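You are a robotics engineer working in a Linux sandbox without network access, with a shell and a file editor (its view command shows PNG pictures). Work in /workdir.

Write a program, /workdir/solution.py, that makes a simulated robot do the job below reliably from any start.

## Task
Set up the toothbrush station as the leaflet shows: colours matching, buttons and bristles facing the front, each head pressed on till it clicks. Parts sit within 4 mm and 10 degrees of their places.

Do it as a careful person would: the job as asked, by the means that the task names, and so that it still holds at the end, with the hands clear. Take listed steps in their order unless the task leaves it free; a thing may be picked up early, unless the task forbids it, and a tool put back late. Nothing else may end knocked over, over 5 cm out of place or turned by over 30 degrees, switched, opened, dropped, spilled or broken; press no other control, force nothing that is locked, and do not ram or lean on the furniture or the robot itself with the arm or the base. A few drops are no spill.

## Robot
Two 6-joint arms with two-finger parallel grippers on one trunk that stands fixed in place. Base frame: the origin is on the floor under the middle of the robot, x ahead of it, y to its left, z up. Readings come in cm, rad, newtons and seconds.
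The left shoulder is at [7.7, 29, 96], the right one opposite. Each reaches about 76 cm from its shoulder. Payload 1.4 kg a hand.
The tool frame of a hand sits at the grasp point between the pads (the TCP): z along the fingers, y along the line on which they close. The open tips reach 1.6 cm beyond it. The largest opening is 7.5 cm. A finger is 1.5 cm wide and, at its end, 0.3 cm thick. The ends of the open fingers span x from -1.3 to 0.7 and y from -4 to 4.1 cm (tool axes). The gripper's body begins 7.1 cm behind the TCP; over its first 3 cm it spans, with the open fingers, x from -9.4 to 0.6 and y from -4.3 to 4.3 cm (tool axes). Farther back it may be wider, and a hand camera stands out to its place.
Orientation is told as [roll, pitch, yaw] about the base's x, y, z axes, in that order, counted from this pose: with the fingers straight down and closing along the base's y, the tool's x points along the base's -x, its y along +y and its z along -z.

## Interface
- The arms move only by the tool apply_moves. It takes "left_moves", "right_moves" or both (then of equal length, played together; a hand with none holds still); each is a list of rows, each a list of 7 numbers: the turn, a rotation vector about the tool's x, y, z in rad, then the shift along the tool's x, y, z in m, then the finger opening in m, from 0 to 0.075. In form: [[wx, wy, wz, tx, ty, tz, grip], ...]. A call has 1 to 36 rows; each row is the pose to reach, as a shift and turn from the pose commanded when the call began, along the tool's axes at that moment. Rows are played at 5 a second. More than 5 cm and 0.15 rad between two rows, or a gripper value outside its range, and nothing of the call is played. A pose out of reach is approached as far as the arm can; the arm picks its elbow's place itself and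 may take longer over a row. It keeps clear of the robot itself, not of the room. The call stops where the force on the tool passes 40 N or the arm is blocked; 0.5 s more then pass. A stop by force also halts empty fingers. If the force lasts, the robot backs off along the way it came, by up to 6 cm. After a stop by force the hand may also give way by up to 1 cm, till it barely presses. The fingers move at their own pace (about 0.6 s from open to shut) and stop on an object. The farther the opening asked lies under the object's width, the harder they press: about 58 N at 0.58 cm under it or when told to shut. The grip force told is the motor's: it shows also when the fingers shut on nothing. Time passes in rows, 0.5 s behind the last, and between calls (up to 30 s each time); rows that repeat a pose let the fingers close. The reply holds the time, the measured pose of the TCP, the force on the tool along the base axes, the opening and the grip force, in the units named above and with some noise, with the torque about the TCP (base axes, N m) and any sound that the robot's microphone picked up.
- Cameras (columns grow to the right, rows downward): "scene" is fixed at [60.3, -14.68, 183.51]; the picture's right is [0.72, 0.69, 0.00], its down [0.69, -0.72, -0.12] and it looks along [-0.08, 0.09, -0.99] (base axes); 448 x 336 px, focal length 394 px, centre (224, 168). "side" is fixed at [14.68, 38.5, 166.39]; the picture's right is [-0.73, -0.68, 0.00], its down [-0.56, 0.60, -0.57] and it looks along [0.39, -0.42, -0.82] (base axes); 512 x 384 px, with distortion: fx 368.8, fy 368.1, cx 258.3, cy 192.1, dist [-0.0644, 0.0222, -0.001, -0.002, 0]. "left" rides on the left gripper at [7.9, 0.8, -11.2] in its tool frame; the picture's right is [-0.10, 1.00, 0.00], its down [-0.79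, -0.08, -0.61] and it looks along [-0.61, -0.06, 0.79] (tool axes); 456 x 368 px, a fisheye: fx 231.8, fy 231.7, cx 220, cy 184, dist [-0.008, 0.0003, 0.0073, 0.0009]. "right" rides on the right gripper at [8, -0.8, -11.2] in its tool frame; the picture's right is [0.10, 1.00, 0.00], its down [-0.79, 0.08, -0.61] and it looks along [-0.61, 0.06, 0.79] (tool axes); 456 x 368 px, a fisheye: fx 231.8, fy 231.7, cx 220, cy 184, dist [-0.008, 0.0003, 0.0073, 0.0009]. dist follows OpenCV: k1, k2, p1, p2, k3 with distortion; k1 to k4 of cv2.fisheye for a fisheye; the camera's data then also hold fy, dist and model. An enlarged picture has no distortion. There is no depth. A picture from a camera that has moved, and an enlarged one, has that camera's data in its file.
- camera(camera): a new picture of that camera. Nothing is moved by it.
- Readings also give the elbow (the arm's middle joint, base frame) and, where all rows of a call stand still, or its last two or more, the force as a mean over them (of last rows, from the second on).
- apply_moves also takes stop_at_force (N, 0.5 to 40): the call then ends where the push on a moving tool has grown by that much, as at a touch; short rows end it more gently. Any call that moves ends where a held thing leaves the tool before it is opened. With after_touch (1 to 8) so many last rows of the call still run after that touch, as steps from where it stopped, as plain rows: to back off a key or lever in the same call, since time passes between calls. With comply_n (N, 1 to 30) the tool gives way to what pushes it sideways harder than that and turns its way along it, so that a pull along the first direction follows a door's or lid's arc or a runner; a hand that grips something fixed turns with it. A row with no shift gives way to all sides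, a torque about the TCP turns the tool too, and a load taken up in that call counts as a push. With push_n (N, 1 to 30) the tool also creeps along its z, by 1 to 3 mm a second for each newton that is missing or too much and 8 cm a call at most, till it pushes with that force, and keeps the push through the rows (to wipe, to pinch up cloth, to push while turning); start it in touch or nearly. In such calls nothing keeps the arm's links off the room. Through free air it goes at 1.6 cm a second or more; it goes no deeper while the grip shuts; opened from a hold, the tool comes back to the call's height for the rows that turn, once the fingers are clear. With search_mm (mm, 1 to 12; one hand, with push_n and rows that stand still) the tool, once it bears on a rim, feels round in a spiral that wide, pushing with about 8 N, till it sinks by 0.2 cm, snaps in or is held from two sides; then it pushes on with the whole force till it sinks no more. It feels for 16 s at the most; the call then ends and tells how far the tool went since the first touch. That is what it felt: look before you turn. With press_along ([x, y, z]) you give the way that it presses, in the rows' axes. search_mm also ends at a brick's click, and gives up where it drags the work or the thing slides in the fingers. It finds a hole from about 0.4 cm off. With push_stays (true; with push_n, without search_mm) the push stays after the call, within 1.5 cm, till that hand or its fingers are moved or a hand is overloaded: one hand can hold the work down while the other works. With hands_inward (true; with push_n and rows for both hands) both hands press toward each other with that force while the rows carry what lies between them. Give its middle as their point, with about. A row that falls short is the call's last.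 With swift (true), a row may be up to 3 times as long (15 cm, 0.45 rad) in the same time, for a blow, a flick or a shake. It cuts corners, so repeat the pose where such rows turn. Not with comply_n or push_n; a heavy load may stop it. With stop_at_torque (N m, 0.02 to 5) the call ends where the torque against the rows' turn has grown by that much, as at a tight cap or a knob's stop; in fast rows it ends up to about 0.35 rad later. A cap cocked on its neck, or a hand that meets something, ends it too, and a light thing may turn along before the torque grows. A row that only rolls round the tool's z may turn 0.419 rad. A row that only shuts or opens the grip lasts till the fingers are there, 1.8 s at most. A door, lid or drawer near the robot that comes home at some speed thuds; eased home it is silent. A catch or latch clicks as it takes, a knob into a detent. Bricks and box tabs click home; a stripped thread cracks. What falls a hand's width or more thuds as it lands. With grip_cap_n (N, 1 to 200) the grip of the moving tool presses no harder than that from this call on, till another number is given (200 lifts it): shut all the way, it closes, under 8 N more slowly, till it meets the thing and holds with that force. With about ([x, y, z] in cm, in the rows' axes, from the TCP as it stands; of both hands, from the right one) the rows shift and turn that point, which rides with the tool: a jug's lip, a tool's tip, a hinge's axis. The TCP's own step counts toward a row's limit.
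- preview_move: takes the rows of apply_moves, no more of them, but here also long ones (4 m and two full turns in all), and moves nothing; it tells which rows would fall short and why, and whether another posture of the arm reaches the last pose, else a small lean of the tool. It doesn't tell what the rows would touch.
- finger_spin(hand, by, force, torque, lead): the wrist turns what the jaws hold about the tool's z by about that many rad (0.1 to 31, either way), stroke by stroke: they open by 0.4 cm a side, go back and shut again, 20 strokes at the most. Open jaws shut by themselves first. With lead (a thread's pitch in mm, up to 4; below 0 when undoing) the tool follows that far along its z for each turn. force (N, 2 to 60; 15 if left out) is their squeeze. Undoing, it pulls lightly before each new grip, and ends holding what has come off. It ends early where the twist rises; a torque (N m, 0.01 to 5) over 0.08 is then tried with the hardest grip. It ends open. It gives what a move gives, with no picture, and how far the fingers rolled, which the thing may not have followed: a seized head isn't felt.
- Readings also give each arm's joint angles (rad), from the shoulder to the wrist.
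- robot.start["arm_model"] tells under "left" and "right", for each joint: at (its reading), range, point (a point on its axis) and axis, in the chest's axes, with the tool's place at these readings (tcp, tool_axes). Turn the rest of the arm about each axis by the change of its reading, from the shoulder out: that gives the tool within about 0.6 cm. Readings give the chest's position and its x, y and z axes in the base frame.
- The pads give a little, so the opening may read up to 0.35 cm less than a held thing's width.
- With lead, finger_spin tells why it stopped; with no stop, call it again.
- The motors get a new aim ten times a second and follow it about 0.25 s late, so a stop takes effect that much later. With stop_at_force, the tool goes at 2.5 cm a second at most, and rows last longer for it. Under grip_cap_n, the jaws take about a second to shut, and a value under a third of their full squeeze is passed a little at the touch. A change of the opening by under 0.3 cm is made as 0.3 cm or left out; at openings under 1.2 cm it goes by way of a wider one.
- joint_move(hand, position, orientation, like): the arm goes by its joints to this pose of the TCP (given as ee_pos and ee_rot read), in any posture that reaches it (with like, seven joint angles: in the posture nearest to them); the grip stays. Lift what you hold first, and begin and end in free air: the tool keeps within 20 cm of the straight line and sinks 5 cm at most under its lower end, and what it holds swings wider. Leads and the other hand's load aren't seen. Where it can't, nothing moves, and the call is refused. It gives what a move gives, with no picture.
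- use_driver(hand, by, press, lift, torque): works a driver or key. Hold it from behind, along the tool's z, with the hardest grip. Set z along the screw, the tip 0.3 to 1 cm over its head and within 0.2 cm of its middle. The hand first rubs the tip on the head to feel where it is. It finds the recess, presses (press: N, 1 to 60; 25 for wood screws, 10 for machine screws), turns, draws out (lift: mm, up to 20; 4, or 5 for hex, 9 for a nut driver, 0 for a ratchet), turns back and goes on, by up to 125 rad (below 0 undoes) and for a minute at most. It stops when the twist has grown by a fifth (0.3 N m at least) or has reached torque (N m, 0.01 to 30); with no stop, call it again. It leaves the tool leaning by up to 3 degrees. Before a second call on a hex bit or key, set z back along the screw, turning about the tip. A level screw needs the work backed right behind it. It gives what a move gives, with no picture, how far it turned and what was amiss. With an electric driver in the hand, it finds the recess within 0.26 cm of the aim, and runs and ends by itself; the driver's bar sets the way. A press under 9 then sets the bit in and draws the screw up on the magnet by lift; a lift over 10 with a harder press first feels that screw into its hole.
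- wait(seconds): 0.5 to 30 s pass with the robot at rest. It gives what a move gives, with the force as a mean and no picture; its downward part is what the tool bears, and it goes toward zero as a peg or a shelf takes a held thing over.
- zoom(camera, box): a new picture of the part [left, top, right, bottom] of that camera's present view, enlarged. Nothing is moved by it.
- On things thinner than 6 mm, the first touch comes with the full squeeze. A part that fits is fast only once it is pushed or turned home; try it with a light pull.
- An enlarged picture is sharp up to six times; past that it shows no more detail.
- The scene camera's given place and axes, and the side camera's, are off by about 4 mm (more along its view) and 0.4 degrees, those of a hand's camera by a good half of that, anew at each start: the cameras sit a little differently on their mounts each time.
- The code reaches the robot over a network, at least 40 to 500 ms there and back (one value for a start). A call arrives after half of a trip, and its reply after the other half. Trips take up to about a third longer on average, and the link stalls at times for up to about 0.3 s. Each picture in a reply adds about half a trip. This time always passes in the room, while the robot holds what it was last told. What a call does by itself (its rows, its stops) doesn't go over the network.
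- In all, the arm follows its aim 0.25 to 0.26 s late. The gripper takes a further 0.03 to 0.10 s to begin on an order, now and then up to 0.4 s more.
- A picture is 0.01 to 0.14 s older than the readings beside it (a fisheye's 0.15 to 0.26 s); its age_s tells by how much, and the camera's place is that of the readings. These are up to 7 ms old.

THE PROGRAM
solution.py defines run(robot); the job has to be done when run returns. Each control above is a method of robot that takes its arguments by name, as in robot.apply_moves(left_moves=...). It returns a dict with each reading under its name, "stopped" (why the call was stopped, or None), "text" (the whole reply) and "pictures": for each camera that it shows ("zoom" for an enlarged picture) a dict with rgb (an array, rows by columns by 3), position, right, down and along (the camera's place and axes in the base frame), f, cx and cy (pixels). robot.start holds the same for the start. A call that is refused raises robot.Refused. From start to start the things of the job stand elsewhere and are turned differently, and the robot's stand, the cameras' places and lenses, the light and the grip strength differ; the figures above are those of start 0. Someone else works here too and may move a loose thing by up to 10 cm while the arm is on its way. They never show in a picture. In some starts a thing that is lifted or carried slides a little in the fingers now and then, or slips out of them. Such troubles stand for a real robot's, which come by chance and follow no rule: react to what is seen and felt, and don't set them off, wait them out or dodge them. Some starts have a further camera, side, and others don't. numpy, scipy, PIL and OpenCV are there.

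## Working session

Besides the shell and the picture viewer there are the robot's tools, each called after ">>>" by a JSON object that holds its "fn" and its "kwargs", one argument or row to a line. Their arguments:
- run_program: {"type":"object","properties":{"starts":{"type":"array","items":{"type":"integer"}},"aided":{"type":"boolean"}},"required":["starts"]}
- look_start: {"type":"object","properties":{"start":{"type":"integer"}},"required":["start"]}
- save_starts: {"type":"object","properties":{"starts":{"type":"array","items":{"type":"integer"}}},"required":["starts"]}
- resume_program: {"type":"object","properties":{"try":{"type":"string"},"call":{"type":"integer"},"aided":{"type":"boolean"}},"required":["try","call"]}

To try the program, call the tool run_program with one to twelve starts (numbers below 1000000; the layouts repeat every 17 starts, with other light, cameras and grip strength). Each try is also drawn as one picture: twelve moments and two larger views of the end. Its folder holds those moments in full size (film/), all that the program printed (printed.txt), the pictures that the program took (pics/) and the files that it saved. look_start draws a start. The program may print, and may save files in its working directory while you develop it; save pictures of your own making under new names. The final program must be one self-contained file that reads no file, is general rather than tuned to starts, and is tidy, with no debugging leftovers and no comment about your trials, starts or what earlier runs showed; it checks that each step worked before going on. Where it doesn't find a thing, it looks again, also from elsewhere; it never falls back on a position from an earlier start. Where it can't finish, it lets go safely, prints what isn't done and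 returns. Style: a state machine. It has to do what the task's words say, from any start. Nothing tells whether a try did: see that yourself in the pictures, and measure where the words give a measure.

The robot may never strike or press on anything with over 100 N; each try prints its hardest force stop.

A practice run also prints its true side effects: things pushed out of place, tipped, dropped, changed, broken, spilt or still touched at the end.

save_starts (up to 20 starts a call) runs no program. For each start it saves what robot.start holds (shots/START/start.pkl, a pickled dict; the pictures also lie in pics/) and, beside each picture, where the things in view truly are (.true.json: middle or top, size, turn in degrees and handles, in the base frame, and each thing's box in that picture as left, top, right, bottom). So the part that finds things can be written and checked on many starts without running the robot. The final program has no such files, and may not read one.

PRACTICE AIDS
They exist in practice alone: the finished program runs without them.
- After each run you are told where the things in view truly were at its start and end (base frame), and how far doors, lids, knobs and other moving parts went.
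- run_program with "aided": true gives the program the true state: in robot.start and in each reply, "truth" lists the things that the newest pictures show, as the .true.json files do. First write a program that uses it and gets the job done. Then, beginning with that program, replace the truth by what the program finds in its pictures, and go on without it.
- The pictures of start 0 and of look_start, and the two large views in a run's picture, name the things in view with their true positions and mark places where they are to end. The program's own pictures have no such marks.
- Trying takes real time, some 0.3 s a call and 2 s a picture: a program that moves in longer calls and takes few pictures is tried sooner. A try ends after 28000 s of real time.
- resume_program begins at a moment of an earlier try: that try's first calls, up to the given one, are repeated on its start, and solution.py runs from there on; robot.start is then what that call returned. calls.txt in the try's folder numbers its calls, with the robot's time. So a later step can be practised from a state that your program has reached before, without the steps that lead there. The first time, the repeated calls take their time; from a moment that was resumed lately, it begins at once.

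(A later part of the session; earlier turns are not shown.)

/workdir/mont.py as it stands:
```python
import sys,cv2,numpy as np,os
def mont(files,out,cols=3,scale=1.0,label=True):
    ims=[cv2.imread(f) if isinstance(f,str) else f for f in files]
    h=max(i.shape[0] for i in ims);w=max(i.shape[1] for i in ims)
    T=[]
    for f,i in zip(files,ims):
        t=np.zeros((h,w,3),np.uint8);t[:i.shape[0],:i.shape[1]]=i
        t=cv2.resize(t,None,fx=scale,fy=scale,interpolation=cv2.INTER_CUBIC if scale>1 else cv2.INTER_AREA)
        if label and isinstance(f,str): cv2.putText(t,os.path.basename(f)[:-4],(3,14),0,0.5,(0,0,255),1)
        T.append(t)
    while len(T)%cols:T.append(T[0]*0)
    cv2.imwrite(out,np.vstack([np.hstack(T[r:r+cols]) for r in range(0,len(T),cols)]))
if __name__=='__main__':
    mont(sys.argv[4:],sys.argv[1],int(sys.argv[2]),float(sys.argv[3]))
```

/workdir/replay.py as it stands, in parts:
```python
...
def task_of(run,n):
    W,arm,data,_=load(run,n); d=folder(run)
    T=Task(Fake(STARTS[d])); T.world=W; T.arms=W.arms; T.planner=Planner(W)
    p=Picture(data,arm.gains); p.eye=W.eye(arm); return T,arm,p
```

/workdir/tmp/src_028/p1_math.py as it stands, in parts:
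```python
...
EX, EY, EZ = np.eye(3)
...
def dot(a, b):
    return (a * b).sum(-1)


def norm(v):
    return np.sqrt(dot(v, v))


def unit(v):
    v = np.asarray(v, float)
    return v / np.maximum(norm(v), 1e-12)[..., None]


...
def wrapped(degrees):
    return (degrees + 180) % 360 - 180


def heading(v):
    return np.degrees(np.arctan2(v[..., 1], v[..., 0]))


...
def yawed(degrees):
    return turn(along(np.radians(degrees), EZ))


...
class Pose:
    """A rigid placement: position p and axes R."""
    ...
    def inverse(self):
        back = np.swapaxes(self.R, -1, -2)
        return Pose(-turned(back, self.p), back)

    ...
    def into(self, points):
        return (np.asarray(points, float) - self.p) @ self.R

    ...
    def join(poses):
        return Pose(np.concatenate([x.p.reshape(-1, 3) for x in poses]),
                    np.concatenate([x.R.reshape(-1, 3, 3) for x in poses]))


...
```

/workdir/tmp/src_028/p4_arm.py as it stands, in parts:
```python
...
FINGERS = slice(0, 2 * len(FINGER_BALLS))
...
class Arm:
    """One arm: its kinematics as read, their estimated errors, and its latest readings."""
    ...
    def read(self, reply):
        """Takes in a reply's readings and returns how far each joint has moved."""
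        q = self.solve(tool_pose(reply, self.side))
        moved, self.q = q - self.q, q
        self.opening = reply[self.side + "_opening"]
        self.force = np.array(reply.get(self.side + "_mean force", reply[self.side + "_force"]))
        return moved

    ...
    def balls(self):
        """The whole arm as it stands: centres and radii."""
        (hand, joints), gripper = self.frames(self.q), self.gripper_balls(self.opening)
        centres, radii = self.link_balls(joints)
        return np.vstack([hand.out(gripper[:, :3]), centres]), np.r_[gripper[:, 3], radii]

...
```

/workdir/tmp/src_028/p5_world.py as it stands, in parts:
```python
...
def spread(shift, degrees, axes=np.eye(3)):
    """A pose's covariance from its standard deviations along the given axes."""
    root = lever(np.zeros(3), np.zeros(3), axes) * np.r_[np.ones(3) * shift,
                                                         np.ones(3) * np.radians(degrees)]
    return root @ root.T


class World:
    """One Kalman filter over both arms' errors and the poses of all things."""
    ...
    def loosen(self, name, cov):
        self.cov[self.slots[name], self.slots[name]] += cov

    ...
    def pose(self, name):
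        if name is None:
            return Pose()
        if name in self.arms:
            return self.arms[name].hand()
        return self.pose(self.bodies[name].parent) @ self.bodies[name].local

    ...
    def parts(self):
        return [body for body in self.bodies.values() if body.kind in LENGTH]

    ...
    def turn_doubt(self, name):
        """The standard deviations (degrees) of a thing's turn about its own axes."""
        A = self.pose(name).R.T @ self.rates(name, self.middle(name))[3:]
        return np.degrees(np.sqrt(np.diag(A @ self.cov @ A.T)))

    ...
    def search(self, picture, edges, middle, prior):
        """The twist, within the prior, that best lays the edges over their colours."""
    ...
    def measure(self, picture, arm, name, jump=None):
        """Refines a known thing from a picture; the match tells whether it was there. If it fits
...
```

```bash
cd /workdir && cat src/p5_world.py
```

```text
# --------------------------------------------------------------------- world

SAFE_LEAD = 25
SLIDES = (1.5, 3.2)  # how far below its place in the fingers a part is also sought


class Body:
    """A rigid thing, placed relative to a parent: the table, a hand or another thing."""

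    def __init__(self, name, kind, shape, colour=None):
        self.name, self.kind, self.shape, self.colour = name, kind, shape, colour
        self.middle = LENGTH.get(kind, 0) / 2 * EZ
        self.parent, self.local, self.sure = None, Pose(), False
        self.marks, self.lead = marks_of(kind, colour), 0.0
        self.solids = [part for part in shape if part.solid]
        self.skin = np.vstack([np.zeros((0, 3))] + [part.skin() for part in self.solids])

    def bounds(self, pose):
        corners = pose.out(np.vstack([part.corners for part in self.solids]))
        return corners.min(0), corners.max(0)

    def flip(self):
        return Pose(2 * self.middle, turn(np.pi * EX))

    def lookalikes(self):
        """Changes of its pose that leave its outline much the same."""
        spins = [Pose(R=yawed(a)) for a in (range(0, 360, 45) if self.kind in FACED else [0])]
        either_way = self.loose and not self.sure and self.kind in FACED + ("beaker",)
        return spins + [self.flip() @ spin for spin in spins if either_way]

    @property
    def loose(self):
        return self.parent == "table"

    def nudge(self, twist):
        about = Pose(self.middle)
        self.local = (self.local @ about).nudged(twist) @ about.inverse()


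def spread(shift, degrees, axes=np.eye(3)):
    """A pose's covariance from its standard deviations along the given axes."""
    root = lever(np.zeros(3), np.zeros(3), axes) * np.r_[np.ones(3) * shift,
                                                         np.ones(3) * np.radians(degrees)]
    return root @ root.T


class World:
    """One Kalman filter over both arms' errors and the poses of all things."""

    def __init__(self, arms):
        self.arms, self.bodies, self.slots = arms, {}, {}
        self.cov = np.zeros((0, 0))
        self.rng = np.random.default_rng(0)
        for side in arms:
            self.reset(side, np.diag(ARM_SPREAD ** 2))

    def reset(self, name, cov):
        if name not in self.slots:
            self.slots[name] = slice(len(self.cov), len(self.cov) + len(cov))
            self.cov = np.pad(self.cov, (0, len(cov)))
        slot = self.slots[name]
        self.cov[slot] = self.cov[:, slot] = 0
        self.cov[slot, slot] = cov

    def loosen(self, name, cov):
        self.cov[self.slots[name], self.slots[name]] += cov

    def put(self, body, parent, local, cov):
        body.parent, body.local = parent, local
        self.bodies[body.name] = body
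        self.reset(body.name, cov)

    def hand_over(self, name, parent):
        """Ties a thing to another parent, where it is and with all that is known about it."""
        body, point = self.bodies[name], self.middle(name)
        A = lever(point, point, self.pose(parent).R).T @ (self.rates(name, point) - self.rates(parent, point))
        body.parent, body.local = parent, self.pose(parent).inverse() @ self.pose(name)
        slot, shared = self.slots[name], A @ self.cov
        self.cov[slot], self.cov[:, slot] = shared, shared.T
        self.cov[slot, slot] = shared @ A.T

    def forget(self, name):
        for child in [body for body in self.bodies.values() if body.parent == name]:
            self.forget(child.name)
        self.bodies.pop(name, None)

    def arm_moved(self, arm, moved):
        keep = np.ones(len(ARM_SPREAD))
        keep[PLAY] = np.exp(-np.maximum(abs(moved) - 0.001, 0) / 0.004)
        keep[REST] = np.exp(-(norm(moved) / 1.0) ** 1.5)
        slot = self.slots[arm.side]
        arm.errors *= keep
        self.cov[slot] *= keep[:, None]
        self.cov[:, slot] *= keep
        self.cov[slot, slot] += np.diag((1 - keep ** 2) * ARM_SPREAD ** 2)

    def pose(self, name):
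        if name is None:
            return Pose()
        if name in self.arms:
            return self.arms[name].hand()
        return self.pose(self.bodies[name].parent) @ self.bodies[name].local

    def middle(self, name):
        return self.pose(name).out(self.bodies[name].middle)

    def eye(self, arm):
        return arm.hand() @ arm.eye_in_hand()

    def carried(self, name):
        return name in self.arms or (name is not None and self.carried(self.bodies[name].parent))

    def parts(self):
        return [body for body in self.bodies.values() if body.kind in LENGTH]

    def rates(self, name, point):
        """How a thing's twist about a point changes with the state."""
        if name in self.arms:
            found = np.zeros((6, len(self.cov)))
            found[:, self.slots[name]] = lever(self.pose(name).p, point) @ self.arms[name].hand_rates()
            return found
        if name is None:
            return np.zeros((6, len(self.cov)))
        parent = self.bodies[name].parent
        found = self.rates(parent, point)
        found[:, self.slots[name]] += lever(self.middle(name), point, self.pose(parent).R)
        return found

    def seen_rates(self, name, arm):
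        """How a thing's twist about its middle, as a hand's camera sees it, changes with the state."""
        point = self.middle(name)
        found = self.rates(name, point) - self.rates(arm.side, point)
        found[:, self.slots[arm.side]][:, MOUNT] -= lever(self.eye(arm).p, point, arm.hand().R)
        return found

    def doubt(self, name, other, point):
        """The largest standard deviation (cm) of a point of one thing relative to another."""
        A = (self.rates(name, point) - self.rates(other, point))[:3]
        return float(np.sqrt(np.linalg.eigvalsh(A @ self.cov @ A.T)[-1]))

    def turn_doubt(self, name):
        """The standard deviations (degrees) of a thing's turn about its own axes."""
        A = self.pose(name).R.T @ self.rates(name, self.middle(name))[3:]
        return np.degrees(np.sqrt(np.diag(A @ self.cov @ A.T)))

    def apply(self, step):
        for side, arm in self.arms.items():
            arm.errors += step[self.slots[side]]
        for name, body in self.bodies.items():
            body.nudge(step[self.slots[name]])

    def update(self, model, information, pull, floor=0.0):
        """An iterated Kalman step. model() gives the offset from the measurement and its rates;
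        the measurement's cost is offset.information.offset / 2 - pull.offset."""
        total = np.zeros(len(self.cov))
        for _ in range(4):
            offset, A = model()
            PA = self.cov @ A.T
            blend = np.linalg.inv(np.eye(len(A)) + information @ (A @ PA + floor))
            step = PA @ blend @ (pull - information @ (offset - A @ total)) - total
            self.apply(step)
            total += step
            if abs(A @ step).max() < 0.02:
                break
        self.cov -= PA @ blend @ information @ PA.T
        self.cov = (self.cov + self.cov.T) / 2

    def visible_edges(self, picture, body, pose):
        """The edges of a thing at this pose that nothing known hides, and how many it has in all."""
        eye = picture.eye.p
        own_eye = pose.into(eye)
        step = np.clip(6 * norm(own_eye - body.middle) / picture.f, 0.12, 1.0)
        parts = []
        for part in body.shape:
            edges = part.edges(own_eye, step)
            for other in body.shape if part.solid else ():
                if other.solid and len(edges):
                    edges = edges[~other.hides(edges.place, own_eye, -0.04)]
            parts.append(edges)
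        edges = Edges.join(parts).placed(pose)
        whole = len(edges)
        edges = edges[picture.shows(edges.place)]
        arms = [] if body.kind == "fingers" else None
        return edges[~self.hidden(edges.place, eye, [body.name], arms)], whole

    def marking(self, picture, body, pose):
        """How many more of a thing's marks look right than wrong with the thing at this pose."""
        eye, marks = picture.eye.p, body.marks
        weight = dot(marks.outward, unit(pose.into(eye) - marks.place))
        marks, weight = marks[weight > 0.3], weight[weight > 0.3]
        if not len(marks):
            return 0.0
        points = pose.out(marks.place)
        weight *= picture.shows(points) & ~self.hidden(points, eye, [body.name])
        for part in body.solids:
            weight *= ~part.hides(marks.place, pose.into(eye), -0.04)
        pixels = picture.project(points)[:, None]
        return sum((2 * picture.sample(picture.match(look), pixels)[:, 0] - 1) @ (weight * (marks.colour == look))
                   for look in set(marks.colour))

    def hidden(self, points, eye, but, arms=None):
        """Which points lie behind an arm or a known thing, as the eye sees them."""
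        hidden = np.zeros(len(points), bool)
        if not len(points):
            return hidden
        for arm in self.arms.values() if arms is None else arms:
            hidden |= arm.hides(points, eye)
        way = unit(points - eye)
        for other in self.bodies.values():
            if other.name not in but:
                pose = self.pose(other.name)
                for part in other.solids:
                    if norm(square_to(pose.out(part.centre) - eye, way)).min() < part.size + 0.1:
                        hidden |= part.hides(pose.into(points), pose.into(eye), 0.1)
        return hidden

    def search(self, picture, edges, middle, prior):
        """The twist, within the prior, that best lays the edges over their colours."""
        edges = edges[self.rng.permutation(len(edges))[:120]]
        at, normal, _ = picture.across(edges)
        J = np.stack([(picture.project(edges.place + 1e-3 * (e[:3] + cross(e[3:], edges.place - middle)))
                       - at) / 1e-3 for e in np.eye(6)], 2)
        root = np.linalg.cholesky(prior + 1e-12 * np.eye(6))
        J = np.float32(J @ root)
        mean, shape = np.zeros(6), 1.3 * np.eye(6)
        radius = norm(at - at.mean(0)).mean()
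        for _ in range(7):
            scatter = np.sqrt(((np.einsum("nd,ndk->nk", normal, J) @ shape) ** 2).sum(1).mean())
            if scatter < 1.2:
                break
            blur = np.clip(0.25 * scatter, 1.0, max(0.2 * radius, 2.0))
            tried = mean + self.rng.normal(size=(900, 6)) @ shape.T
            where = at + (np.float32(tried) @ J.reshape(-1, 6).T).reshape(len(tried), -1, 2)
            score = 0.5 * ramp(picture.edge_distance(where, normal), 2 * blur + 0.5, 0).sum(1)
            score -= 0.002 * len(edges) * (tried ** 2).sum(1)
            for colour in set(edges.colour) - {"any"}:
                image, k = cv2.GaussianBlur(picture.match(colour), (0, 0), blur), edges.colour == colour
                gap = (blur + 1) * normal[k]
                score += (picture.sample(image, where[:, k] - gap)
                          - picture.sample(image, where[:, k] + gap)).sum(1)
            best = tried[np.argsort(-score)[:30]]
            mean = best[:10].mean(0)
            shape = np.linalg.cholesky(1.4 * np.cov(best.T) + 1e-6 * np.eye(6))
        return root @ mean

    def match(self, picture, body, pose, prior):
        """Fits a thing's edges to a picture, beginning at a pose with a prior covariance."""
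        about = Pose(body.middle)
        first = now = pose @ about
        edges, whole = self.visible_edges(picture, body, pose)
        if len(edges) < 12:
            return Match()
        variances, axes = np.linalg.eigh(prior[3:, 3:])
        shrink = np.eye(6)
        shrink[3:, 3:] = axes * np.minimum(1, 0.4 / np.sqrt(variances)) @ axes.T
        prior = shrink @ prior @ shrink.T
        now = now.nudged(self.search(picture, edges, now.p, prior))
        stiffness = np.zeros((7, 7))
        stiffness[:6, :6], stiffness[6, 6] = np.linalg.inv(prior + 1e-12 * np.eye(6)), 1 / 0.3 ** 2
        for reach in (6, 4, 3, 2):
            edges, whole = self.visible_edges(picture, body, now @ about.inverse())
            if len(edges) < 12:
                return Match()
            offset, sharp, fits, blended, rate = picture.find_edges(edges, reach)
            J = np.c_[rate, cross(edges.place - now.p, rate), np.ones(len(rate))]
            noise = np.hypot(0.5, 0.02 * norm(rate))
            drift, x = np.r_[first.to(now), 0], np.zeros(7)
            for gate in (3 * reach, 1.5 * reach, reach, 0.7 * reach):
                miss = offset - J @ x
                weight = np.maximum(1 - (miss / (gate * np.maximum(noise, 1))) ** 2, 0) ** 2
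                weight *= sharp * (0.2 + 0.8 * fits)
                JW = J.T * weight / noise ** 2 * min(1, 60 / len(edges))
                x = np.linalg.solve(JW @ J + stiffness, JW @ offset - stiffness @ drift)
            now = now.nudged(x[:6])
        information, pull = JW @ J, JW @ (offset - J[:, :6] @ x[:6])
        grow = information[:6, 6] / (information[6, 6] + stiffness[6, 6])
        good = (sharp * fits > 0.3) & (abs(offset - J @ x) < 2 * noise)
        drift = first.to(now)
        return Match(now, information[:6, :6] - np.outer(grow, information[6, :6]), pull[:6] - grow * pull[6],
                     edges, good, blended, whole, np.sqrt(drift @ stiffness[:6, :6] @ drift),
                     self.marking(picture, body, now @ about.inverse()))

    def floor(self, arm, name):
        """The covariance that is left when a thing has been seen well."""
        way = self.middle(name) - self.eye(arm).p
        floor = spread(0.008 + 0.0003 * norm(way), 0.3 if self.bodies[name].kind in LENGTH else 0.06)
        floor[:3, :3] += (0.008 if self.bodies[name].kind == "ring" else 0.002) ** 2 * np.outer(way, way)
        return floor

    def measure(self, picture, arm, name, jump=None):
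        """Refines a known thing from a picture; the match tells whether it was there. If it fits
        badly, it is also sought as far off as jump, a covariance in its parent's axes, allows."""
        body, pose, picture.eye = self.bodies[name], self.pose(name), self.eye(arm)
        A = self.seen_rates(name, arm)
        prior = A @ self.cov @ A.T + self.floor(arm, name)
        found, vague = self.match(picture, body, pose, prior), self.vague(body)
        if jump is None and vague and body.kind in LENGTH:
            return found
        if jump is not None and (found.quality < 0.85 or vague):
            axes = lever(pose.p, pose.p, self.pose(body.parent).R)
            changes = [Pose(), Pose()] + (body.lookalikes() if vague else [Pose()])
            if body.parent in self.arms:
                changes += [Pose(-slid * pose.R[2]) for slid in SLIDES]
            matches = [found] + [self.match(picture, body, pose @ change, prior + axes @ jump @ axes.T)
                                 for change in changes[1:]]
            best = self.choose(body, matches, vague)
            if best:
                only_spun = body.sure and found.quality >= 0.85 and norm(
                    found.middle.p - matches[best].middle.p) < 0.3
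                found, body.local = matches[best], body.local @ changes[best]
                self.loosen(name, spread(0.03, [0.3, 0.3, 12], body.local.R) if only_spun else jump)
        if found.ok:
            self.absorb(picture, arm, name, found)
        return found

    def vague(self, body):
        """Whether a thing's place or the way that it faces is still in doubt."""
        if not body.sure or (body.kind in FACED and self.turn_doubt(body.name)[2] > 15):
            body.lead = 0.0
        return not body.sure or (body.kind in FACED and body.lead < SAFE_LEAD)

    def choose(self, body, matches, vague):
        """The index of the match to go by: the first, unless another is better by a margin. The
        lead that a facing has over its rivals adds up from picture to picture."""
        def alike(a, b):
            return norm(turn_of(a.R.T @ b.R)) < 0.7
        pose, margin = self.pose(body.name), 1 if vague else 4 + 0.25 * matches[0].count
        scores = {k: match.merit + body.lead * alike(match.middle, pose) for k, match in enumerate(matches) if match.ok}
        best = max(scores, key=lambda k: scores[k] - margin * (k > 0), default=0)
        if best not in scores or (best and matches[best].merit < matches[0].merit + margin):
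            return 0
        if vague:
            body.lead = scores[best] - max([score for k, score in scores.items()
                                            if not alike(matches[k].middle, matches[best].middle)], default=0)
        return best

    def absorb(self, picture, arm, name, found):
        seen, about = picture.eye.inverse() @ found.middle, Pose(self.bodies[name].middle)

        def model():
            return (self.eye(arm) @ seen).to(self.pose(name) @ about), self.seen_rates(name, arm)
        self.update(model, found.information, found.pull, self.floor(arm, name))
        picture.eye = self.eye(arm)


class Match:
    """How a thing's edges fitted a picture. Edges that blend with their background are excused."""

    def __init__(self, middle=None, information=None, pull=None, edges=(), good=(), blended=(),
                 whole=1, surprise=0.0, marking=0.0):
        self.middle, self.information, self.pull = middle, information, pull
        fitted, self.count = int(np.sum(good)), int(np.sum(np.logical_or(good, np.logical_not(blended))))
        self.quality, self.merit = fitted / max(self.count, 1), 2 * fitted - self.count + 2 * marking
        self.ok = fitted >= 12 and self.quality >= 0.58 and surprise < 7
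        self.clear = self.ok and fitted >= max(24, 0.55 * len(edges)) and self.quality >= 0.68
        self.absent = self.count >= max(25, 0.3 * whole) and self.quality < 0.35
```

```bash
cd /workdir && awk '/FETCH #4[2-4][0-9] head-t/{f=1} f{print} /#490 /{exit}' runs/028_start77/log.txt | grep -v "^      off" | sed -E 's/ [a-zA-Z-]+:[0-9.]+\/[0-9]+\/[0-9]+//g' | cut -c1-330
```

```text
== FETCH #432 head-t cpu92 real663
  #433 t675 l n13 d30.14 g3.64  [ 38.   -23.72  82.91] F [-1.1  2.4  0.8] op 3.68 0.1   
  #434 t676 r n1 d0.00 g0.00 {'seconds': 0.7} [ 28.46 -43.06 104.95] F [ 0.1 -0.3 -0.1] op 3.33 0.2   
v108 #435 l f745 hand 0.27 0.33 *head-t:0.92/3/155 head-t d[-0.1 -0.2  0. ] T[2 0 0] yaw 4/4 tilt 1/0
  #436 t678 l n3 d0.86 g3.64  [ 38.42 -24.65  82.8 ] F [-1.1  2.8  0. ] op 3.68 0.2   
  #437 t680 l n6 d3.55 g3.64 {'stop_at_force': 18} [ 40.41 -26.48  80.52] F [-1.5  3.   1.3] op 3.68 0.0   
  #438 t682 r n1 d0.00 g0.00 {'seconds': 0.7} [ 28.46 -43.06 104.95] F [0.7 0.3 0.9] op 3.33 0.0   
v109 #439 l f601 hand 0.14 0.11 *head-t:0.88/2/153 head-t d[-0.   0.  -0.1] T[2 0 0] yaw 4/4 tilt 1/0
  #440 t683 l n2 d0.87 g3.64  [ 40.56 -26.41  80.58] F [-1.5  2.6  0.4] op 3.68 0.0   
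  #441 t684 l n2 d0.58 g3.64  [ 40.44 -26.41  80.42] F [-0.2  1.1  1.1] op 3.68 0.0   
  #442 t685 l n2 d0.00 g0.00 {'grip_cap_n': 200} [ 40.58 -26.44  80.41] F [-1.1  0.9  1.9] op 1.24 57.8   
  #443 t687 l n7 d3.36 g0.00  [ 40.59 -26.21  83.15] F [-1.  -0.3 -0.6] op 1.24 58.1   
  #444 t689 r n1 d0.00 g0.00 {'seconds': 0.7} [ 28.45 -43.05 104.96] F [-0.2 -0.2 -0.8] op 3.33 0.0   
v110 #445 l f544 hand 0.26 0.26 *head-t:0.92/7/59 head-t d[ 0.2 -0.2 -1.4] T[0 0 0] yaw -2/-23 tilt 3/7
   held [-0.92  0.82  3.08] planned [-0.9   1.08  3.18] [-0.06 -1.72  5.86]
== CARRY #445 head-t cpu93 real673
  #446 t694 l n21 d39.41 g0.00  [46.96  9.99 98.31] F [-0.3 -0.7  0.9] op 1.24 57.6   
  #447 t698 r n17 d46.88 g3.29  [ 39.07   2.41 106.43] F [-0.8 -0.8  0.3] op 3.33 0.0   
== ALIGN #447 head-t cpu93 real680
  #448 t699 r n1 d0.00 g0.00 {'seconds': 0.7} [ 39.09   2.42 106.44] F [-0.3  0.  -0.2] op 3.33 0.0   
v111 #449 l f500 hand 0.10 0.08 *tH:1.00/1/27 *head-t:0.91/4/53 head-t d[-0.2  0.5  1. ] T[0 1 1] yaw 0/-21 tilt 0/4 tH d[0. 0. 0.] T[ 0 -1  1] yaw -0/-1 tilt 0/0
v112 #450 r f921 hand 0.17 0.19 *tH:1.00/3/25 *head-t:0.75/5/96 head-t d[ 1.8 -2.  -0.6] T[ 2 -1  1] yaw -0/-21 tilt 4/4 tH d[-0.1 -0.  -0. ] T[ 0 -1  1] yaw -0/-1 tilt 0/0
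  #451 t703 l n6 d0.50 g0.00  [46.79  9.98 97.54] F [ 2.  -0.7 -0.3] op 1.24 57.8   
  #452 t704 r n1 d0.00 g0.00 {'seconds': 0.7} [ 39.09   2.43 106.44] F [-0.4 -0.1 -0.8] op 3.33 0.1   
v113 #453 l f524 hand 0.08 0.08 *tH:1.00/2/34 *head-t:0.86/2/56 head-t d[-0.5  0.2 -0.5] T[1 0 1] yaw 0/-21 tilt 0/1 tH d[-0. -0.  0.] T[ 0 -1  1] yaw -0/-1 tilt 0/0
v114 #454 r f989 hand 0.02 0.01 *tH:0.91/1/33 *head-t:0.73/3/104 head-t d[ 0.6 -0.8 -0.3] T[ 2 -1  1] yaw 0/-21 tilt 0/1 tH d[-0. -0.  0.] T[ 0 -1  1] yaw -0/-1 tilt 0/0
   misfit [0.16 2.86 0.37] [ 1.58 -0.02 28.6 ] doubt 0.27  True
== INSERT #454 head-t cpu96 real691
  #455 t707 l n2 d0.11 g0.00  [46.64  9.98 97.39] F [ 0.5  0.2 -0.5] op 1.24 58.1   
  #456 t708 l n2 d0.60 g0.00  [46.67  9.94 97.14] F [1.8 0.  1.4] op 1.24 58.3   
  #457 t709 l n2 d0.68 g0.00  [46.71 10.   96.99] F [ 0.7  0.5 -0.6] op 1.24 58.0   
  #458 t710 l n2 d0.41 g0.00  [46.72  9.98 96.86] F [-0.5  0.3  0.8] op 1.24 58.2   
  #459 t711 l n2 d0.19 g0.00  [46.65  9.95 96.65] F [0.5 0.4 0.9] op 1.24 57.7   
  #460 t712 l n2 d0.21 g0.00  [46.72  9.94 96.49] F [0.6 0.4 1.9] op 1.24 57.7   
  #461 t713 l n2 d0.20 g0.00  [46.64  9.99 96.25] F [-0.5  0.   1.7] op 1.24 58.0   
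  #462 t714 l n2 d0.29 g0.00  [46.71  9.92 96.16] F [0.3 0.2 0.8] op 1.24 57.6   
  #463 t715 l n2 d0.30 g0.00  [46.85  9.79 96.07] F [-0.6  0.2  1.8] op 1.24 58.0   
   misfit [0.33 1.43 0.94] [ 2.47 -2.18 14.35] doubt 0.56  True
== PRESS #463 head-t cpu96 real699
  #464 t716 l n2 d1.84 g0.00  [46.54 10.11 95.92] F [0.  0.7 3. ] op 1.24 58.0   
  #465 t717 l n2 d1.39 g0.00  [46.26 10.24 95.24] F [0.9 0.7 6.1] op 1.24 57.6   
  #466 t718 l n2 d1.97 g0.00  [46.32 10.1  94.81] F [ 0.5 -0.1 11.1] op 1.24 58.1   
  #467 t719 l n2 d2.45 g0.00  [46.25 10.25 94.13] F [-0.1 -1.3 14.1] op 1.24 58.6   
  #468 t720 l n2 d1.43 g0.00  [46.15 10.16 93.45] F [-1.4 -0.5 19.3] op 1.24 58.3   
  #469 t721 l n2 d1.46 g0.00  [46.33 10.08 93.2 ] F [-2.7  0.4 23.8] op 1.24 58.1   
  #470 t722 l n2 d1.87 g0.00  [46.31 10.06 93.1 ] F [-3.9 -0.1 26.9] op 1.24 57.7   
  #471 t723 l n2 d0.95 g0.00  [46.22 10.16 93.1 ] F [-1.3 -1.1 24.9] op 1.24 58.2   
  #472 t724 l n2 d0.97 g0.00  [46.86  9.69 94.45] F [-1.6  0.6  6.9] op 1.24 58.2 STOP stopped in row 2 (left hand): the arm was blocked; the commanded pose is no {'stops so far': 1} 
!!!! SETBACK stopped in row 2 (left hand): the arm was blocked; the commanded pose is now the measured one
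== RECOVER #472 head-t cpu96 real709
  #473 t726 l n4 d0.00 g0.00  [46.91  9.6  94.51] F [-0.4  1.4  7.6] op 1.24 57.6  {'stops so far': 1} 
  #474 t728 l n9 d4.54 g0.00  [46.07 10.06 97.11] F [-0.1 -0.5 -2.7] op 1.24 58.1  {'stops so far': 1} 
  #475 t730 r n4 d0.00 g3.29  [ 39.12   2.44 106.43] F [ 0.1 -0.3  0.2] op 3.33 0.0  {'stops so far': 1} 
== CARRY #475 head-t cpu96 real713
  #476 t731 l n3 d0.92 g0.00  [46.37 10.27 97.33] F [ 1.1  0.  -1.2] op 1.24 58.7  {'stops so far': 1} 
  #477 t732 r n3 d0.61 g3.29  [ 39.33   2.19 106.58] F [ 1.5  1.3 -1.1] op 3.33 0.1  {'stops so far': 1} 
== ALIGN #477 head-t cpu96 real715
  #478 t733 r n1 d0.00 g0.00 {'seconds': 0.7} [ 39.33   2.19 106.59] F [-0.2  1.4  0. ] op 3.33 0.1  {'stops so far': 1} 
v115 #479 l f544 hand 0.07 0.09 *tH:0.47/5/38 *head-t:0.94/1/53 head-t d[-0.2  0.4 -0.8] T[2 0 1] yaw 1/-21 tilt 2/3 tH d[-0.  0.  0.] T[  6  -7 -25] yaw -0/0 tilt 0/3
v116 #480 r f1006 hand 0.11 0.20 *tH:0.11/1/27 *head-t:0.70/3/112 head-t d[ 0.5 -0.6  0.1] T[ 2 -1  1] yaw 1/-21 tilt 3/3 tH d[-0. -0.  0.] T[  6  -7 -25] yaw -0/0 tilt 0/3
  #481 t737 l n5 d0.33 g0.00  [46.5  10.12 97.41] F [ 2.5 -1.1 -0.8] op 1.24 58.1  {'stops so far': 1} 
  #482 t738 r n1 d0.00 g0.00 {'seconds': 0.7} [ 39.38   2.14 106.61] F [0.3 1.1 0.3] op 3.33 0.0  {'stops so far': 1} 
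v117 #483 l f539 hand 0.07 0.11 *tH:0.25/2/32 *head-t:0.94/1/54 head-t d[-0.5 -0.  -0.4] T[ 2 -1  1] yaw 0/-22 tilt 1/1 tH d[-0.  0.  0.] T[  2  -3 -26] yaw -0/-1 tilt 0/1
v118 #484 r f1006 hand 0.08 0.16 *tH:0.26/1/27 *head-t:0.71/2/113 head-t d[ 0.2 -0.3 -0. ] T[ 2 -1  1] yaw 0/-22 tilt 1/1 tH d[-0.  0.  0.] T[  2  -3 -26] yaw -0/-1 tilt 0/1
   misfit [0.18 2.66 1.01] [-1.16  1.39 26.61] doubt 0.36  True
== INSERT #484 head-t cpu99 real725
  #485 t741 l n2 d0.08 g0.00  [46.51 10.14 97.41] F [-0.2  0.7 -2. ] op 1.24 57.5  {'stops so far': 1} 
  #486 t742 l n2 d0.50 g0.00  [46.51 10.04 97.25] F [-0.3 -0.9 -0.1] op 1.24 58.3  {'stops so far': 1} 
  #487 t743 l n2 d0.31 g0.00  [46.59 10.01 96.93] F [-0.7  0.7 -0.6] op 1.24 57.8  {'stops so far': 1} 
  #488 t744 l n2 d0.64 g0.00  [46.61 10.03 96.71] F [-1.8  0.1 -1.8] op 1.24 58.2  {'stops so far': 1} 
  #489 t745 l n2 d0.38 g0.00  [46.62 10.01 96.48] F [ 0.3  0.2 -1.1] op 1.24 57.8  {'stops so far': 1} 
  #490 t746 l n2 d0.20 g0.00  [46.61 10.03 96.29] F [-0.1 -0.4  0.3] op 1.24 57.9  {'stops so far': 1} 
```

```bash
cd /workdir && cat > yw.py <<'E'
import re,glob,sys,numpy as np
rows=[]
for d in sorted(glob.glob('runs/%s_start*'%sys.argv[1])):
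    st=None; plan=None; last={}; first=None
    try: L=open(d+'/log.txt').read().split('\n')
    except Exception: continue
    for l in L:
        if l.startswith('   plan'): plan=l.split()[1:6]; seq=[]
        if l.startswith('== '):
            st=l.split()[1]
            if st=='PRESS' and seq: rows.append((d,plan,seq)); seq=[]
        if l.startswith('v') and plan and plan[0].startswith('head') and st in('FETCH','ALIGN'):
            m=re.search(re.escape(plan[0])+r' d\[[^\]]*\] T\[[^\]]*\] yaw (-?\d+)/(-?\d+)',l); q=re.search(r'\*'+plan[0]+r':([0-9.]+)/(\d+)/(\d+)',l)
            if m and q: seq.append((st[0],l.split()[0],l.split()[2],int(m[1]),int(m[2]),float(q[1]),int(q[3])))
E=[]
for d,plan,seq in rows:
    e=[(s[3]-s[4]+180)%360-180 for s in seq]; E.append((abs(e[-1]),d,plan,seq,e))
a=np.array([x[0] for x in E]); print(len(a),np.percentile(a,[50,75,90,95,100]), (a>6).sum(), (a>9).sum())
for x in sorted(E,key=lambda x:-x[0])[:int(sys.argv[2])]:
    print(x[1][5:],' '.join(x[2][:5]),'|',' '.join('%s%s%s:%d(%.2f)'%(s[0],s[1][1:],s[2],e,s[5]) for s,e in zip(x[3],x[4])))
E
python3 yw.py '02[4-8]' 22; grep -c "was blocked" runs/02[3-8]*/log.txt | grep -v ":0"
```

```text
109 [ 2.   4.  22.2 25.  25. ] 17 16
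028_start77 head-t left h3.2 p50 y-50 | A127l:25(0.94) A128r:25(0.73)
028_start77 head-t left h3.2 p50 y-50 | A139l:25(0.94) A140r:25(0.72) A141l:25(0.96) A142r:25(0.70) A143l:25(0.96) A144r:25(0.71)
028_start77 head-t left h3.2 p50 y-50 | A145l:25(0.98) A146r:25(0.69) A147l:25(0.96) A148r:25(0.69)
028_start77 head-t left h3.2 p50 y-50 | A149l:25(0.94) A150r:25(0.69)
028_start77 head-t left h3.2 p50 y-50 | A151l:25(0.94) A152r:25(0.70)
028_start77 head-t left h3.2 p50 y-50 | A153l:25(0.98) A154r:25(0.68)
028_start77 head-t left h3.2 p50 y-50 | A155l:25(0.96) A156r:25(0.65) A157l:25(0.94) A158r:25(0.68)
028_start77 head-t left h3.2 p50 y-50 | A125l:24(0.96) A126r:24(0.71)
028_start77 head-t left h3.2 p50 y-50 | A129l:24(0.96) A130r:24(0.70) A131l:24(0.98) A132r:24(0.65)
028_start77 head-t left h3.2 p50 y-50 | A133l:24(0.94) A134r:24(0.67) A135l:24(0.96) A136r:24(0.69) A137l:24(0.90) A138r:24(0.65)
028_start77 head-t left h3.2 p50 y-50 | A121l:24(0.93) A122r:24(0.69) A123l:23(0.94) A124r:23(0.72)
028_start77 head-t left h3.2 p50 y-50 | A115l:22(0.94) A116r:22(0.70) A117l:22(0.94) A118r:22(0.71)
028_start77 head-t left h3.2 p50 y-50 | A119l:22(0.96) A120r:22(0.70)
028_start77 head-t left h3.2 p50 y-50 | F108l:0(0.92) F109l:0(0.88) F110l:21(0.92) A111l:21(0.91) A112r:21(0.75) A113l:21(0.86) A114r:21(0.73)
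026_start7 head-p right h2.9 p35 y10 | F191r:-10(0.86) F192r:-10(0.88) F193r:-15(0.94) A194r:-16(0.88) A195l:-16(1.00)
028_start67 head-p right h2.5 p40 y-10 | F094r:0(0.96) F095r:0(0.94) F096r:0(1.00) A097r:-1(0.95) A098l:-1(0.82) A099r:0(0.97) A100l:0(0.00) A101r:8(0.98) A102l:8(0.71) A103r:12(1.00) A104l:12(0.00)
027_start57 head-p left h2.5 p35 y-10 | F101l:0(0.88) F102l:0(0.86) F103l:8(0.91) A104l:7(0.89) A105r:7(1.00) A106l:8(0.85) A107r:8(0.95)
026_start8 head-y right h2.8 p45 y0 | F298r:0(0.90) F299r:0(0.87) F300r:6(0.97) A301r:6(0.94) A302l:6(1.00) A303r:6(0.94) A304l:7(1.00) A305r:6(0.98) A306l:6(0.96) A307r:6(0.93) A308l:6(0.88)
028_start68 head-p right h2.7 p55 y-10 | F136r:1(0.85) F137r:1(0.88) F138r:4(0.95) A139r:6(0.94) A140l:6(0.83) A141r:6(0.92) A142l:6(0.84)
026_start7 head-t right h2.0 p40 y20 | F171r:0(0.84) F172r:0(0.92) F173r:-6(0.96) A174r:-5(1.00) A175l:-5(1.00)
027_start51 head-p right h2.7 p55 y-10 | F104r:0(0.88) F105r:0(0.87) F106r:5(1.00) A107r:5(0.96) A108l:5(1.00) A109r:5(0.94) A110l:5(0.87)
027_start59 head-p right h2.3 p55 y0 | F127r:0(0.86) F128r:0(0.83) F129r:6(0.91) A130r:5(0.80) A131l:5(1.00)
runs/028_start77/log.txt:28
```

```bash
cd /workdir && python3 mont.py tmp/m.png 3 0.6 runs/028_start77/v108.jpg runs/028_start77/v109.jpg runs/028_start77/v110.jpg runs/028_start77/v111.jpg runs/028_start77/v112.jpg runs/028_start77/v114.jpg; grep -n "def head_shape" -A22 src/p2_shapes.py; grep -n "def marks_of" -A26 src/p2_shapes.py
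```

```text
237:def head_shape(c):
238-    def tuft(_, step):
239-        return disc_edge(Pose([-1.1, 0, 6.68], FRONT), 0.4, "tuft", step / 2)
240-    return [Lathe([(0, 0, c), (0, 0.67, c), (0.05, 0.72, c), (2.2, 0.72, c), (5.0, 0.345, c),
241-                   (6.3, 0.345, None), (6.3, 0, None)]),
242-            Lathe([(-0.32, 0, c), (-0.32, 0.51, c), (-0.17, 0.66, c), (0.27, 0.66, None), (0.27, 0.6, c),
243-                   (1.13, 0.6, None), (1.13, 0, None)], Pose([0, 0, 6.68], FRONT)),
244-            Print(tuft, -EX)]
245-
246-
247-def marks_of(kind, colour):
248-    """Points on a part's surface, with its normals, whose look tells which way the part faces."""
249-    if kind == "handle":
250-        angle, z = combinations(np.r_[-15, 0, 15, 45:316:18], np.arange(4.7, 8.2, 0.8))
251-        outward = -yawed(angle)[..., 0]
252-        return Edges(1.31 * outward + along(z, EZ), EZ, outward, np.where(angle < 30, "pale", colour))
253-    if kind == "head":
254-        around = round_about(0.6, 0.25)[0]
255-        sides = [Edges(r * around + z * EZ, EZ, around, look) for z, r, look in (
256-            (0, 0.67, "smooth"), (0.5, 0.61, "rough"), (0.7, 0.61, "rough"), (0.9, 0.61, "rough"))]
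257-        ends = [Edges(r * around[::k] + z * EZ, EX, np.sign(z) * EZ, look)
258-                for z, look in ((-0.33, "smooth"), (1.14, "rough")) for r, k in ((0.12, 5), (0.35, 2))]
259-        return Edges.join(sides + ends).placed(Pose([0, 0, 6.68], FRONT))
247:def marks_of(kind, colour):
248-    """Points on a part's surface, with its normals, whose look tells which way the part faces."""
249-    if kind == "handle":
250-        angle, z = combinations(np.r_[-15, 0, 15, 45:316:18], np.arange(4.7, 8.2, 0.8))
251-        outward = -yawed(angle)[..., 0]
252-        return Edges(1.31 * outward + along(z, EZ), EZ, outward, np.where(angle < 30, "pale", colour))
253-    if kind == "head":
254-        around = round_about(0.6, 0.25)[0]
255-        sides = [Edges(r * around + z * EZ, EZ, around, look) for z, r, look in (
256-            (0, 0.67, "smooth"), (0.5, 0.61, "rough"), (0.7, 0.61, "rough"), (0.9, 0.61, "rough"))]
257-        ends = [Edges(r * around[::k] + z * EZ, EX, np.sign(z) * EZ, look)
258-                for z, look in ((-0.33, "smooth"), (1.14, "rough")) for r, k in ((0.12, 5), (0.35, 2))]
259-        return Edges.join(sides + ends).placed(Pose([0, 0, 6.68], FRONT))
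260-    return Edges.join([])
261-
262-
263-def timer_shape(c):
264-    return [Lathe([(0, 0, "any"), (0, 0.98, c), (0.12, 1.1, c), (1.08, 1.1, c), (1.2, 1.0, None), (7.4, 1.0, c),
265-                   (7.52, 1.1, c), (8.48, 1.1, c), (8.6, 0.98, "any"), (8.6, 0, None)])]
266-
267-
268-def beaker_shape(c):
269-    def mouth(_, step):
270-        return disc_edge(Pose([0, 0, 8.76]), 2.56, "any", step, inward=True)
271-    return [Lathe([(0, 0, c), (0, 2.5, c), (0.1, 2.6, c), (8.72, 2.8, c), (8.8, 2.72, c), (8.8, 0, None)]),
272-            Print(mouth, EZ)]
273-
```

View /workdir/tmp/m.png

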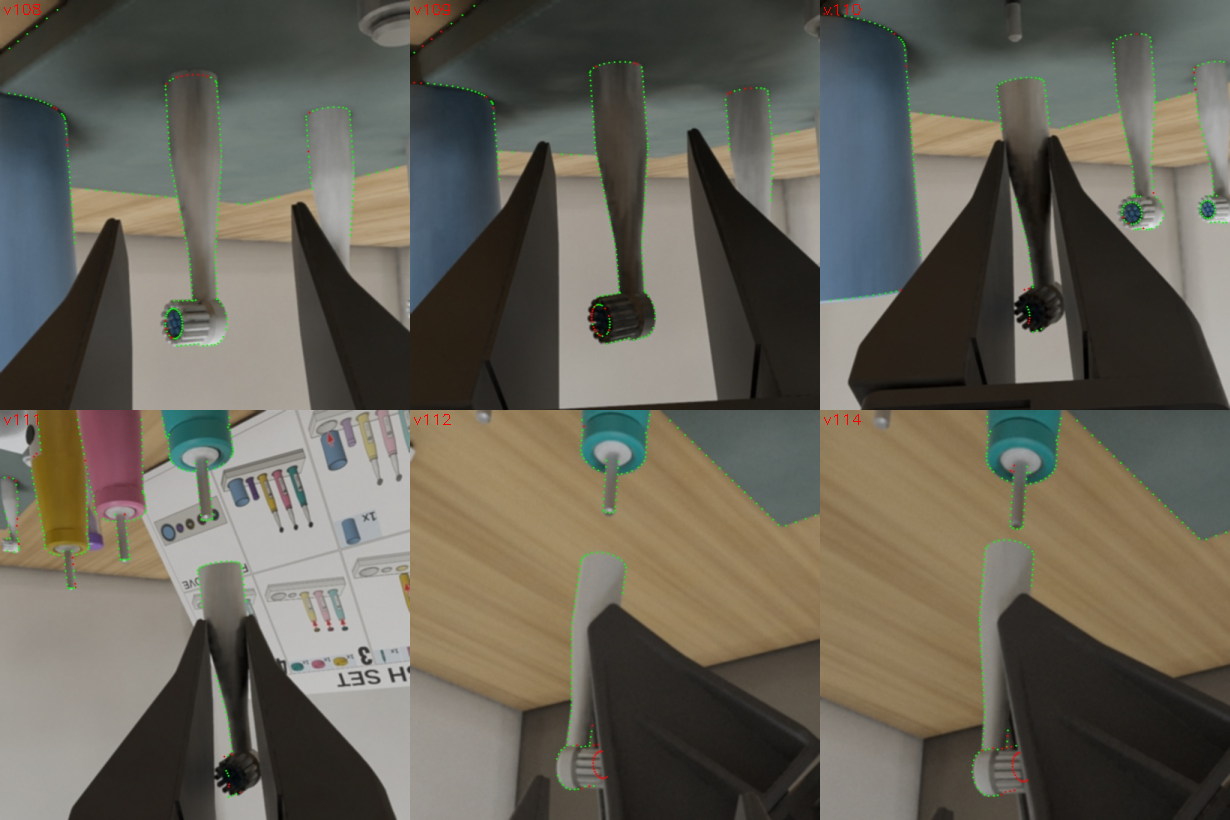

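```bash
cd /workdir && cat lib.py | head -30; cat > hy.py <<'E'
# yaw of a held head from single pictures
from replay import *
import re,sys
from multiprocessing import Pool
def cases(pat):
    out=[]
    for d in sorted(glob.glob('runs/%s_start*'%pat)):
        try: L=open(d+'/log.txt').read().split('\n')
        except Exception: continue
        run='%d:%s'%(int(d[5:8]),d.split('start')[1]); plan=None; seen=0; st=None
        for l in L:
            if l.startswith('   plan'): plan=l.split()[1:6]; seen=0
            if l.startswith('== '): st=l.split()[1]
            if l.startswith('v') and plan and plan[0].startswith('head') and st=='ALIGN' and seen<2:
                m=re.search(re.escape(plan[0])+r' d\[[^\]]*\] T\[[^\]]*\] yaw (-?\d+)/(-?\d+) tilt (\d+)/(\d+)',l)
                if m and int(m[4])<12: seen+=1; out.append((run,int(l[1:4]),plan,int(m[2])))
    return out
def hides2(self, points, eye, margin=0.1):
    centres, radii = self.balls()
    bulky = (radii > 0.65) & (norm(centres - eye) > 4); bulky[FINGERS]=False
    centres, way = centres[bulky] - eye, unit(points - eye)
    depth = way @ centres.T
    hidden = ((dot(centres, centres) - depth ** 2 < (radii[bulky] + 0.4) ** 2) & (depth > 0)
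              & (depth < norm(points - eye)[:, None])).any(1)
    hand = self.hand()
    way, eye = (points - eye) @ hand.R, hand.into(eye)
    for side in (-1, 1):
        normals = np.array([EX, EZ, [-0.8, 0, 0.6], -EZ, -side * EY, [0, side, 0.24]])
        limits = np.array([0.7, 1.6, 1.6, 7.1, -self.opening / 2, self.opening / 2 + 0.7])
        rate = way @ normals.T
        t = (limits + margin - normals @ eye) / np.where(abs(rate) < 1e-9, 1e-9, rate)
        hidden |= np.where(rate < 0, t, 0).max(1) < np.where(rate >= 0, t, 1.03).min(1)
    return hidden
H0=Arm.hides
def one(c):
    run,n,plan,truth=c; res=[]
    for variant in (0,1):
        Arm.hides=hides2 if variant else H0
        for spin in (0,15,-15):
            T,arm,p=task_of(run,n); W=T.world
            b=[b for b in W.parts() if b.parent in W.arms]
            if not b: return None
            b=b[0]; yaw=lambda: wrapped(heading((W.pose('station').inverse()@W.pose(b.name)).R[:,0])-truth)
            b.local=b.local@Pose(R=yawed(spin-yaw()))
            W.loosen(b.name,spread(0,[0,0,12],b.local.R)); b.lead=100
            td=World.vague; W.vague=lambda body: False
            m=T.measure(arm,p,[b.name])[0]
            res.append((yaw(),W.turn_doubt(b.name)[2],m.quality,m.count))
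    return c,b.parent==arm.side,res
if __name__=='__main__':
    C=cases(sys.argv[1]); print(len(C))
    with Pool(2) as P: R=[r for r in P.map(one,C) if r]
    pickle.dump(R,open('tmp/hy.pkl','wb'))
    for own in (True,False):
        A=np.array([r[2] for r in R if r[1]==own]); print('own',own,len(A))
        for k in range(6): print('  variant',k//3,'start',(0,15,-15)[k%3],'err',np.percentile(abs(A[:,k,0]),[50,75,90,100]).round(1),'mean %.1f'%A[:,k,0].mean(),'doubt',np.percentile(A[:,k,1],[10,50,90]).round(1),'q %.2f n %d'%(A[:,k,2].mean(),A[:,k,3].mean()))
E
time python3 hy.py '02[78]'
```

```text
import glob,pickle
for f in sorted(glob.glob('/workdir/src/p*.py')): exec(compile(open(f).read(),f,'exec'),globals())
np.set_printoptions(precision=2,suppress=True,linewidth=200)
from mont import mont
_mi=Match.__init__
def _m_init(s,middle=None,information=None,pull=None,edges=(),good=(),blended=(),whole=1,surprise=0.0,marking=0.0):
    _mi(s,middle,information,pull,edges,good,blended,whole,surprise,marking); s.marking=marking; k=np.logical_or(good,np.logical_not(blended))
    s.edges,s.good,s.surprise=(edges[k],good[k],surprise) if len(edges) else ((),(),0)
Match.__init__=_m_init
def overlay(pic,matches,k=1.5):
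    im=cv2.resize(np.uint8(np.clip(pic.rgb[:,:,::-1]*255,0,255)),None,fx=k,fy=k,interpolation=cv2.INTER_CUBIC)
    for m in matches:
        if len(m.edges)==0: continue
        for u,g in zip(m.px if hasattr(m,'px') else pic.project(m.edges.place),m.good):
            cv2.circle(im,tuple(np.round(((u+.5)*k-.5)*16).astype(int)),14,((0,255,0) if m.ok else (255,255,0)) if g else (0,0,255),-1,cv2.LINE_AA,4)
    return im
134
own True 67
  variant 0 start 0 err [ 3.3  5.5  9.1 16.6] mean 1.2 doubt [0.9 1.2 2.7] q 0.94 n 51
  variant 0 start 15 err [ 4.6 11.1 15.4 21.6] mean 6.2 doubt [0.9 1.1 3.7] q 0.94 n 50
  variant 0 start -15 err [ 5.6 11.  15.3 19.7] mean -6.5 doubt [0.9 1.2 3. ] q 0.93 n 50
  variant 1 start 0 err [ 3.1  5.2 10.6 19. ] mean -0.0 doubt [0.8 1.  1.9] q 0.91 n 71
  variant 1 start 15 err [ 3.7  7.3 12.9 18.4] mean 4.1 doubt [0.8 1.1 1.7] q 0.91 n 70
  variant 1 start -15 err [ 5.5 10.7 13.9 31.2] mean -6.4 doubt [0.9 1.1 1.7] q 0.90 n 71
own False 67
  variant 0 start 0 err [0.3 1.4 4.7 8. ] mean 0.0 doubt [ 1.1 12.  12. ] q 0.93 n 36
  variant 0 start 15 err [14.8 15.  15.3 17.3] mean 11.9 doubt [ 1.1 12.  12. ] q 0.92 n 36
  variant 0 start -15 err [15.  15.2 15.4 27.3] mean -12.1 doubt [ 1.1 12.  12. ] q 0.93 n 36
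  variant 1 start 0 err [ 0.3  1.3  4.9 13.8] mean -0.2 doubt [ 1.1 12.  12. ] q 0.92 n 36
  variant 1 start 15 err [14.8 15.  15.1 17.3] mean 11.5 doubt [ 1.1 12.  12. ] q 0.92 n 37
  variant 1 start -15 err [15.  15.2 15.4 27.3] mean -11.6 doubt [ 1.1 12.  12. ] q 0.93 n 36
real	4m3.807s
user	7m58.540s
sys	0m2.097s
```

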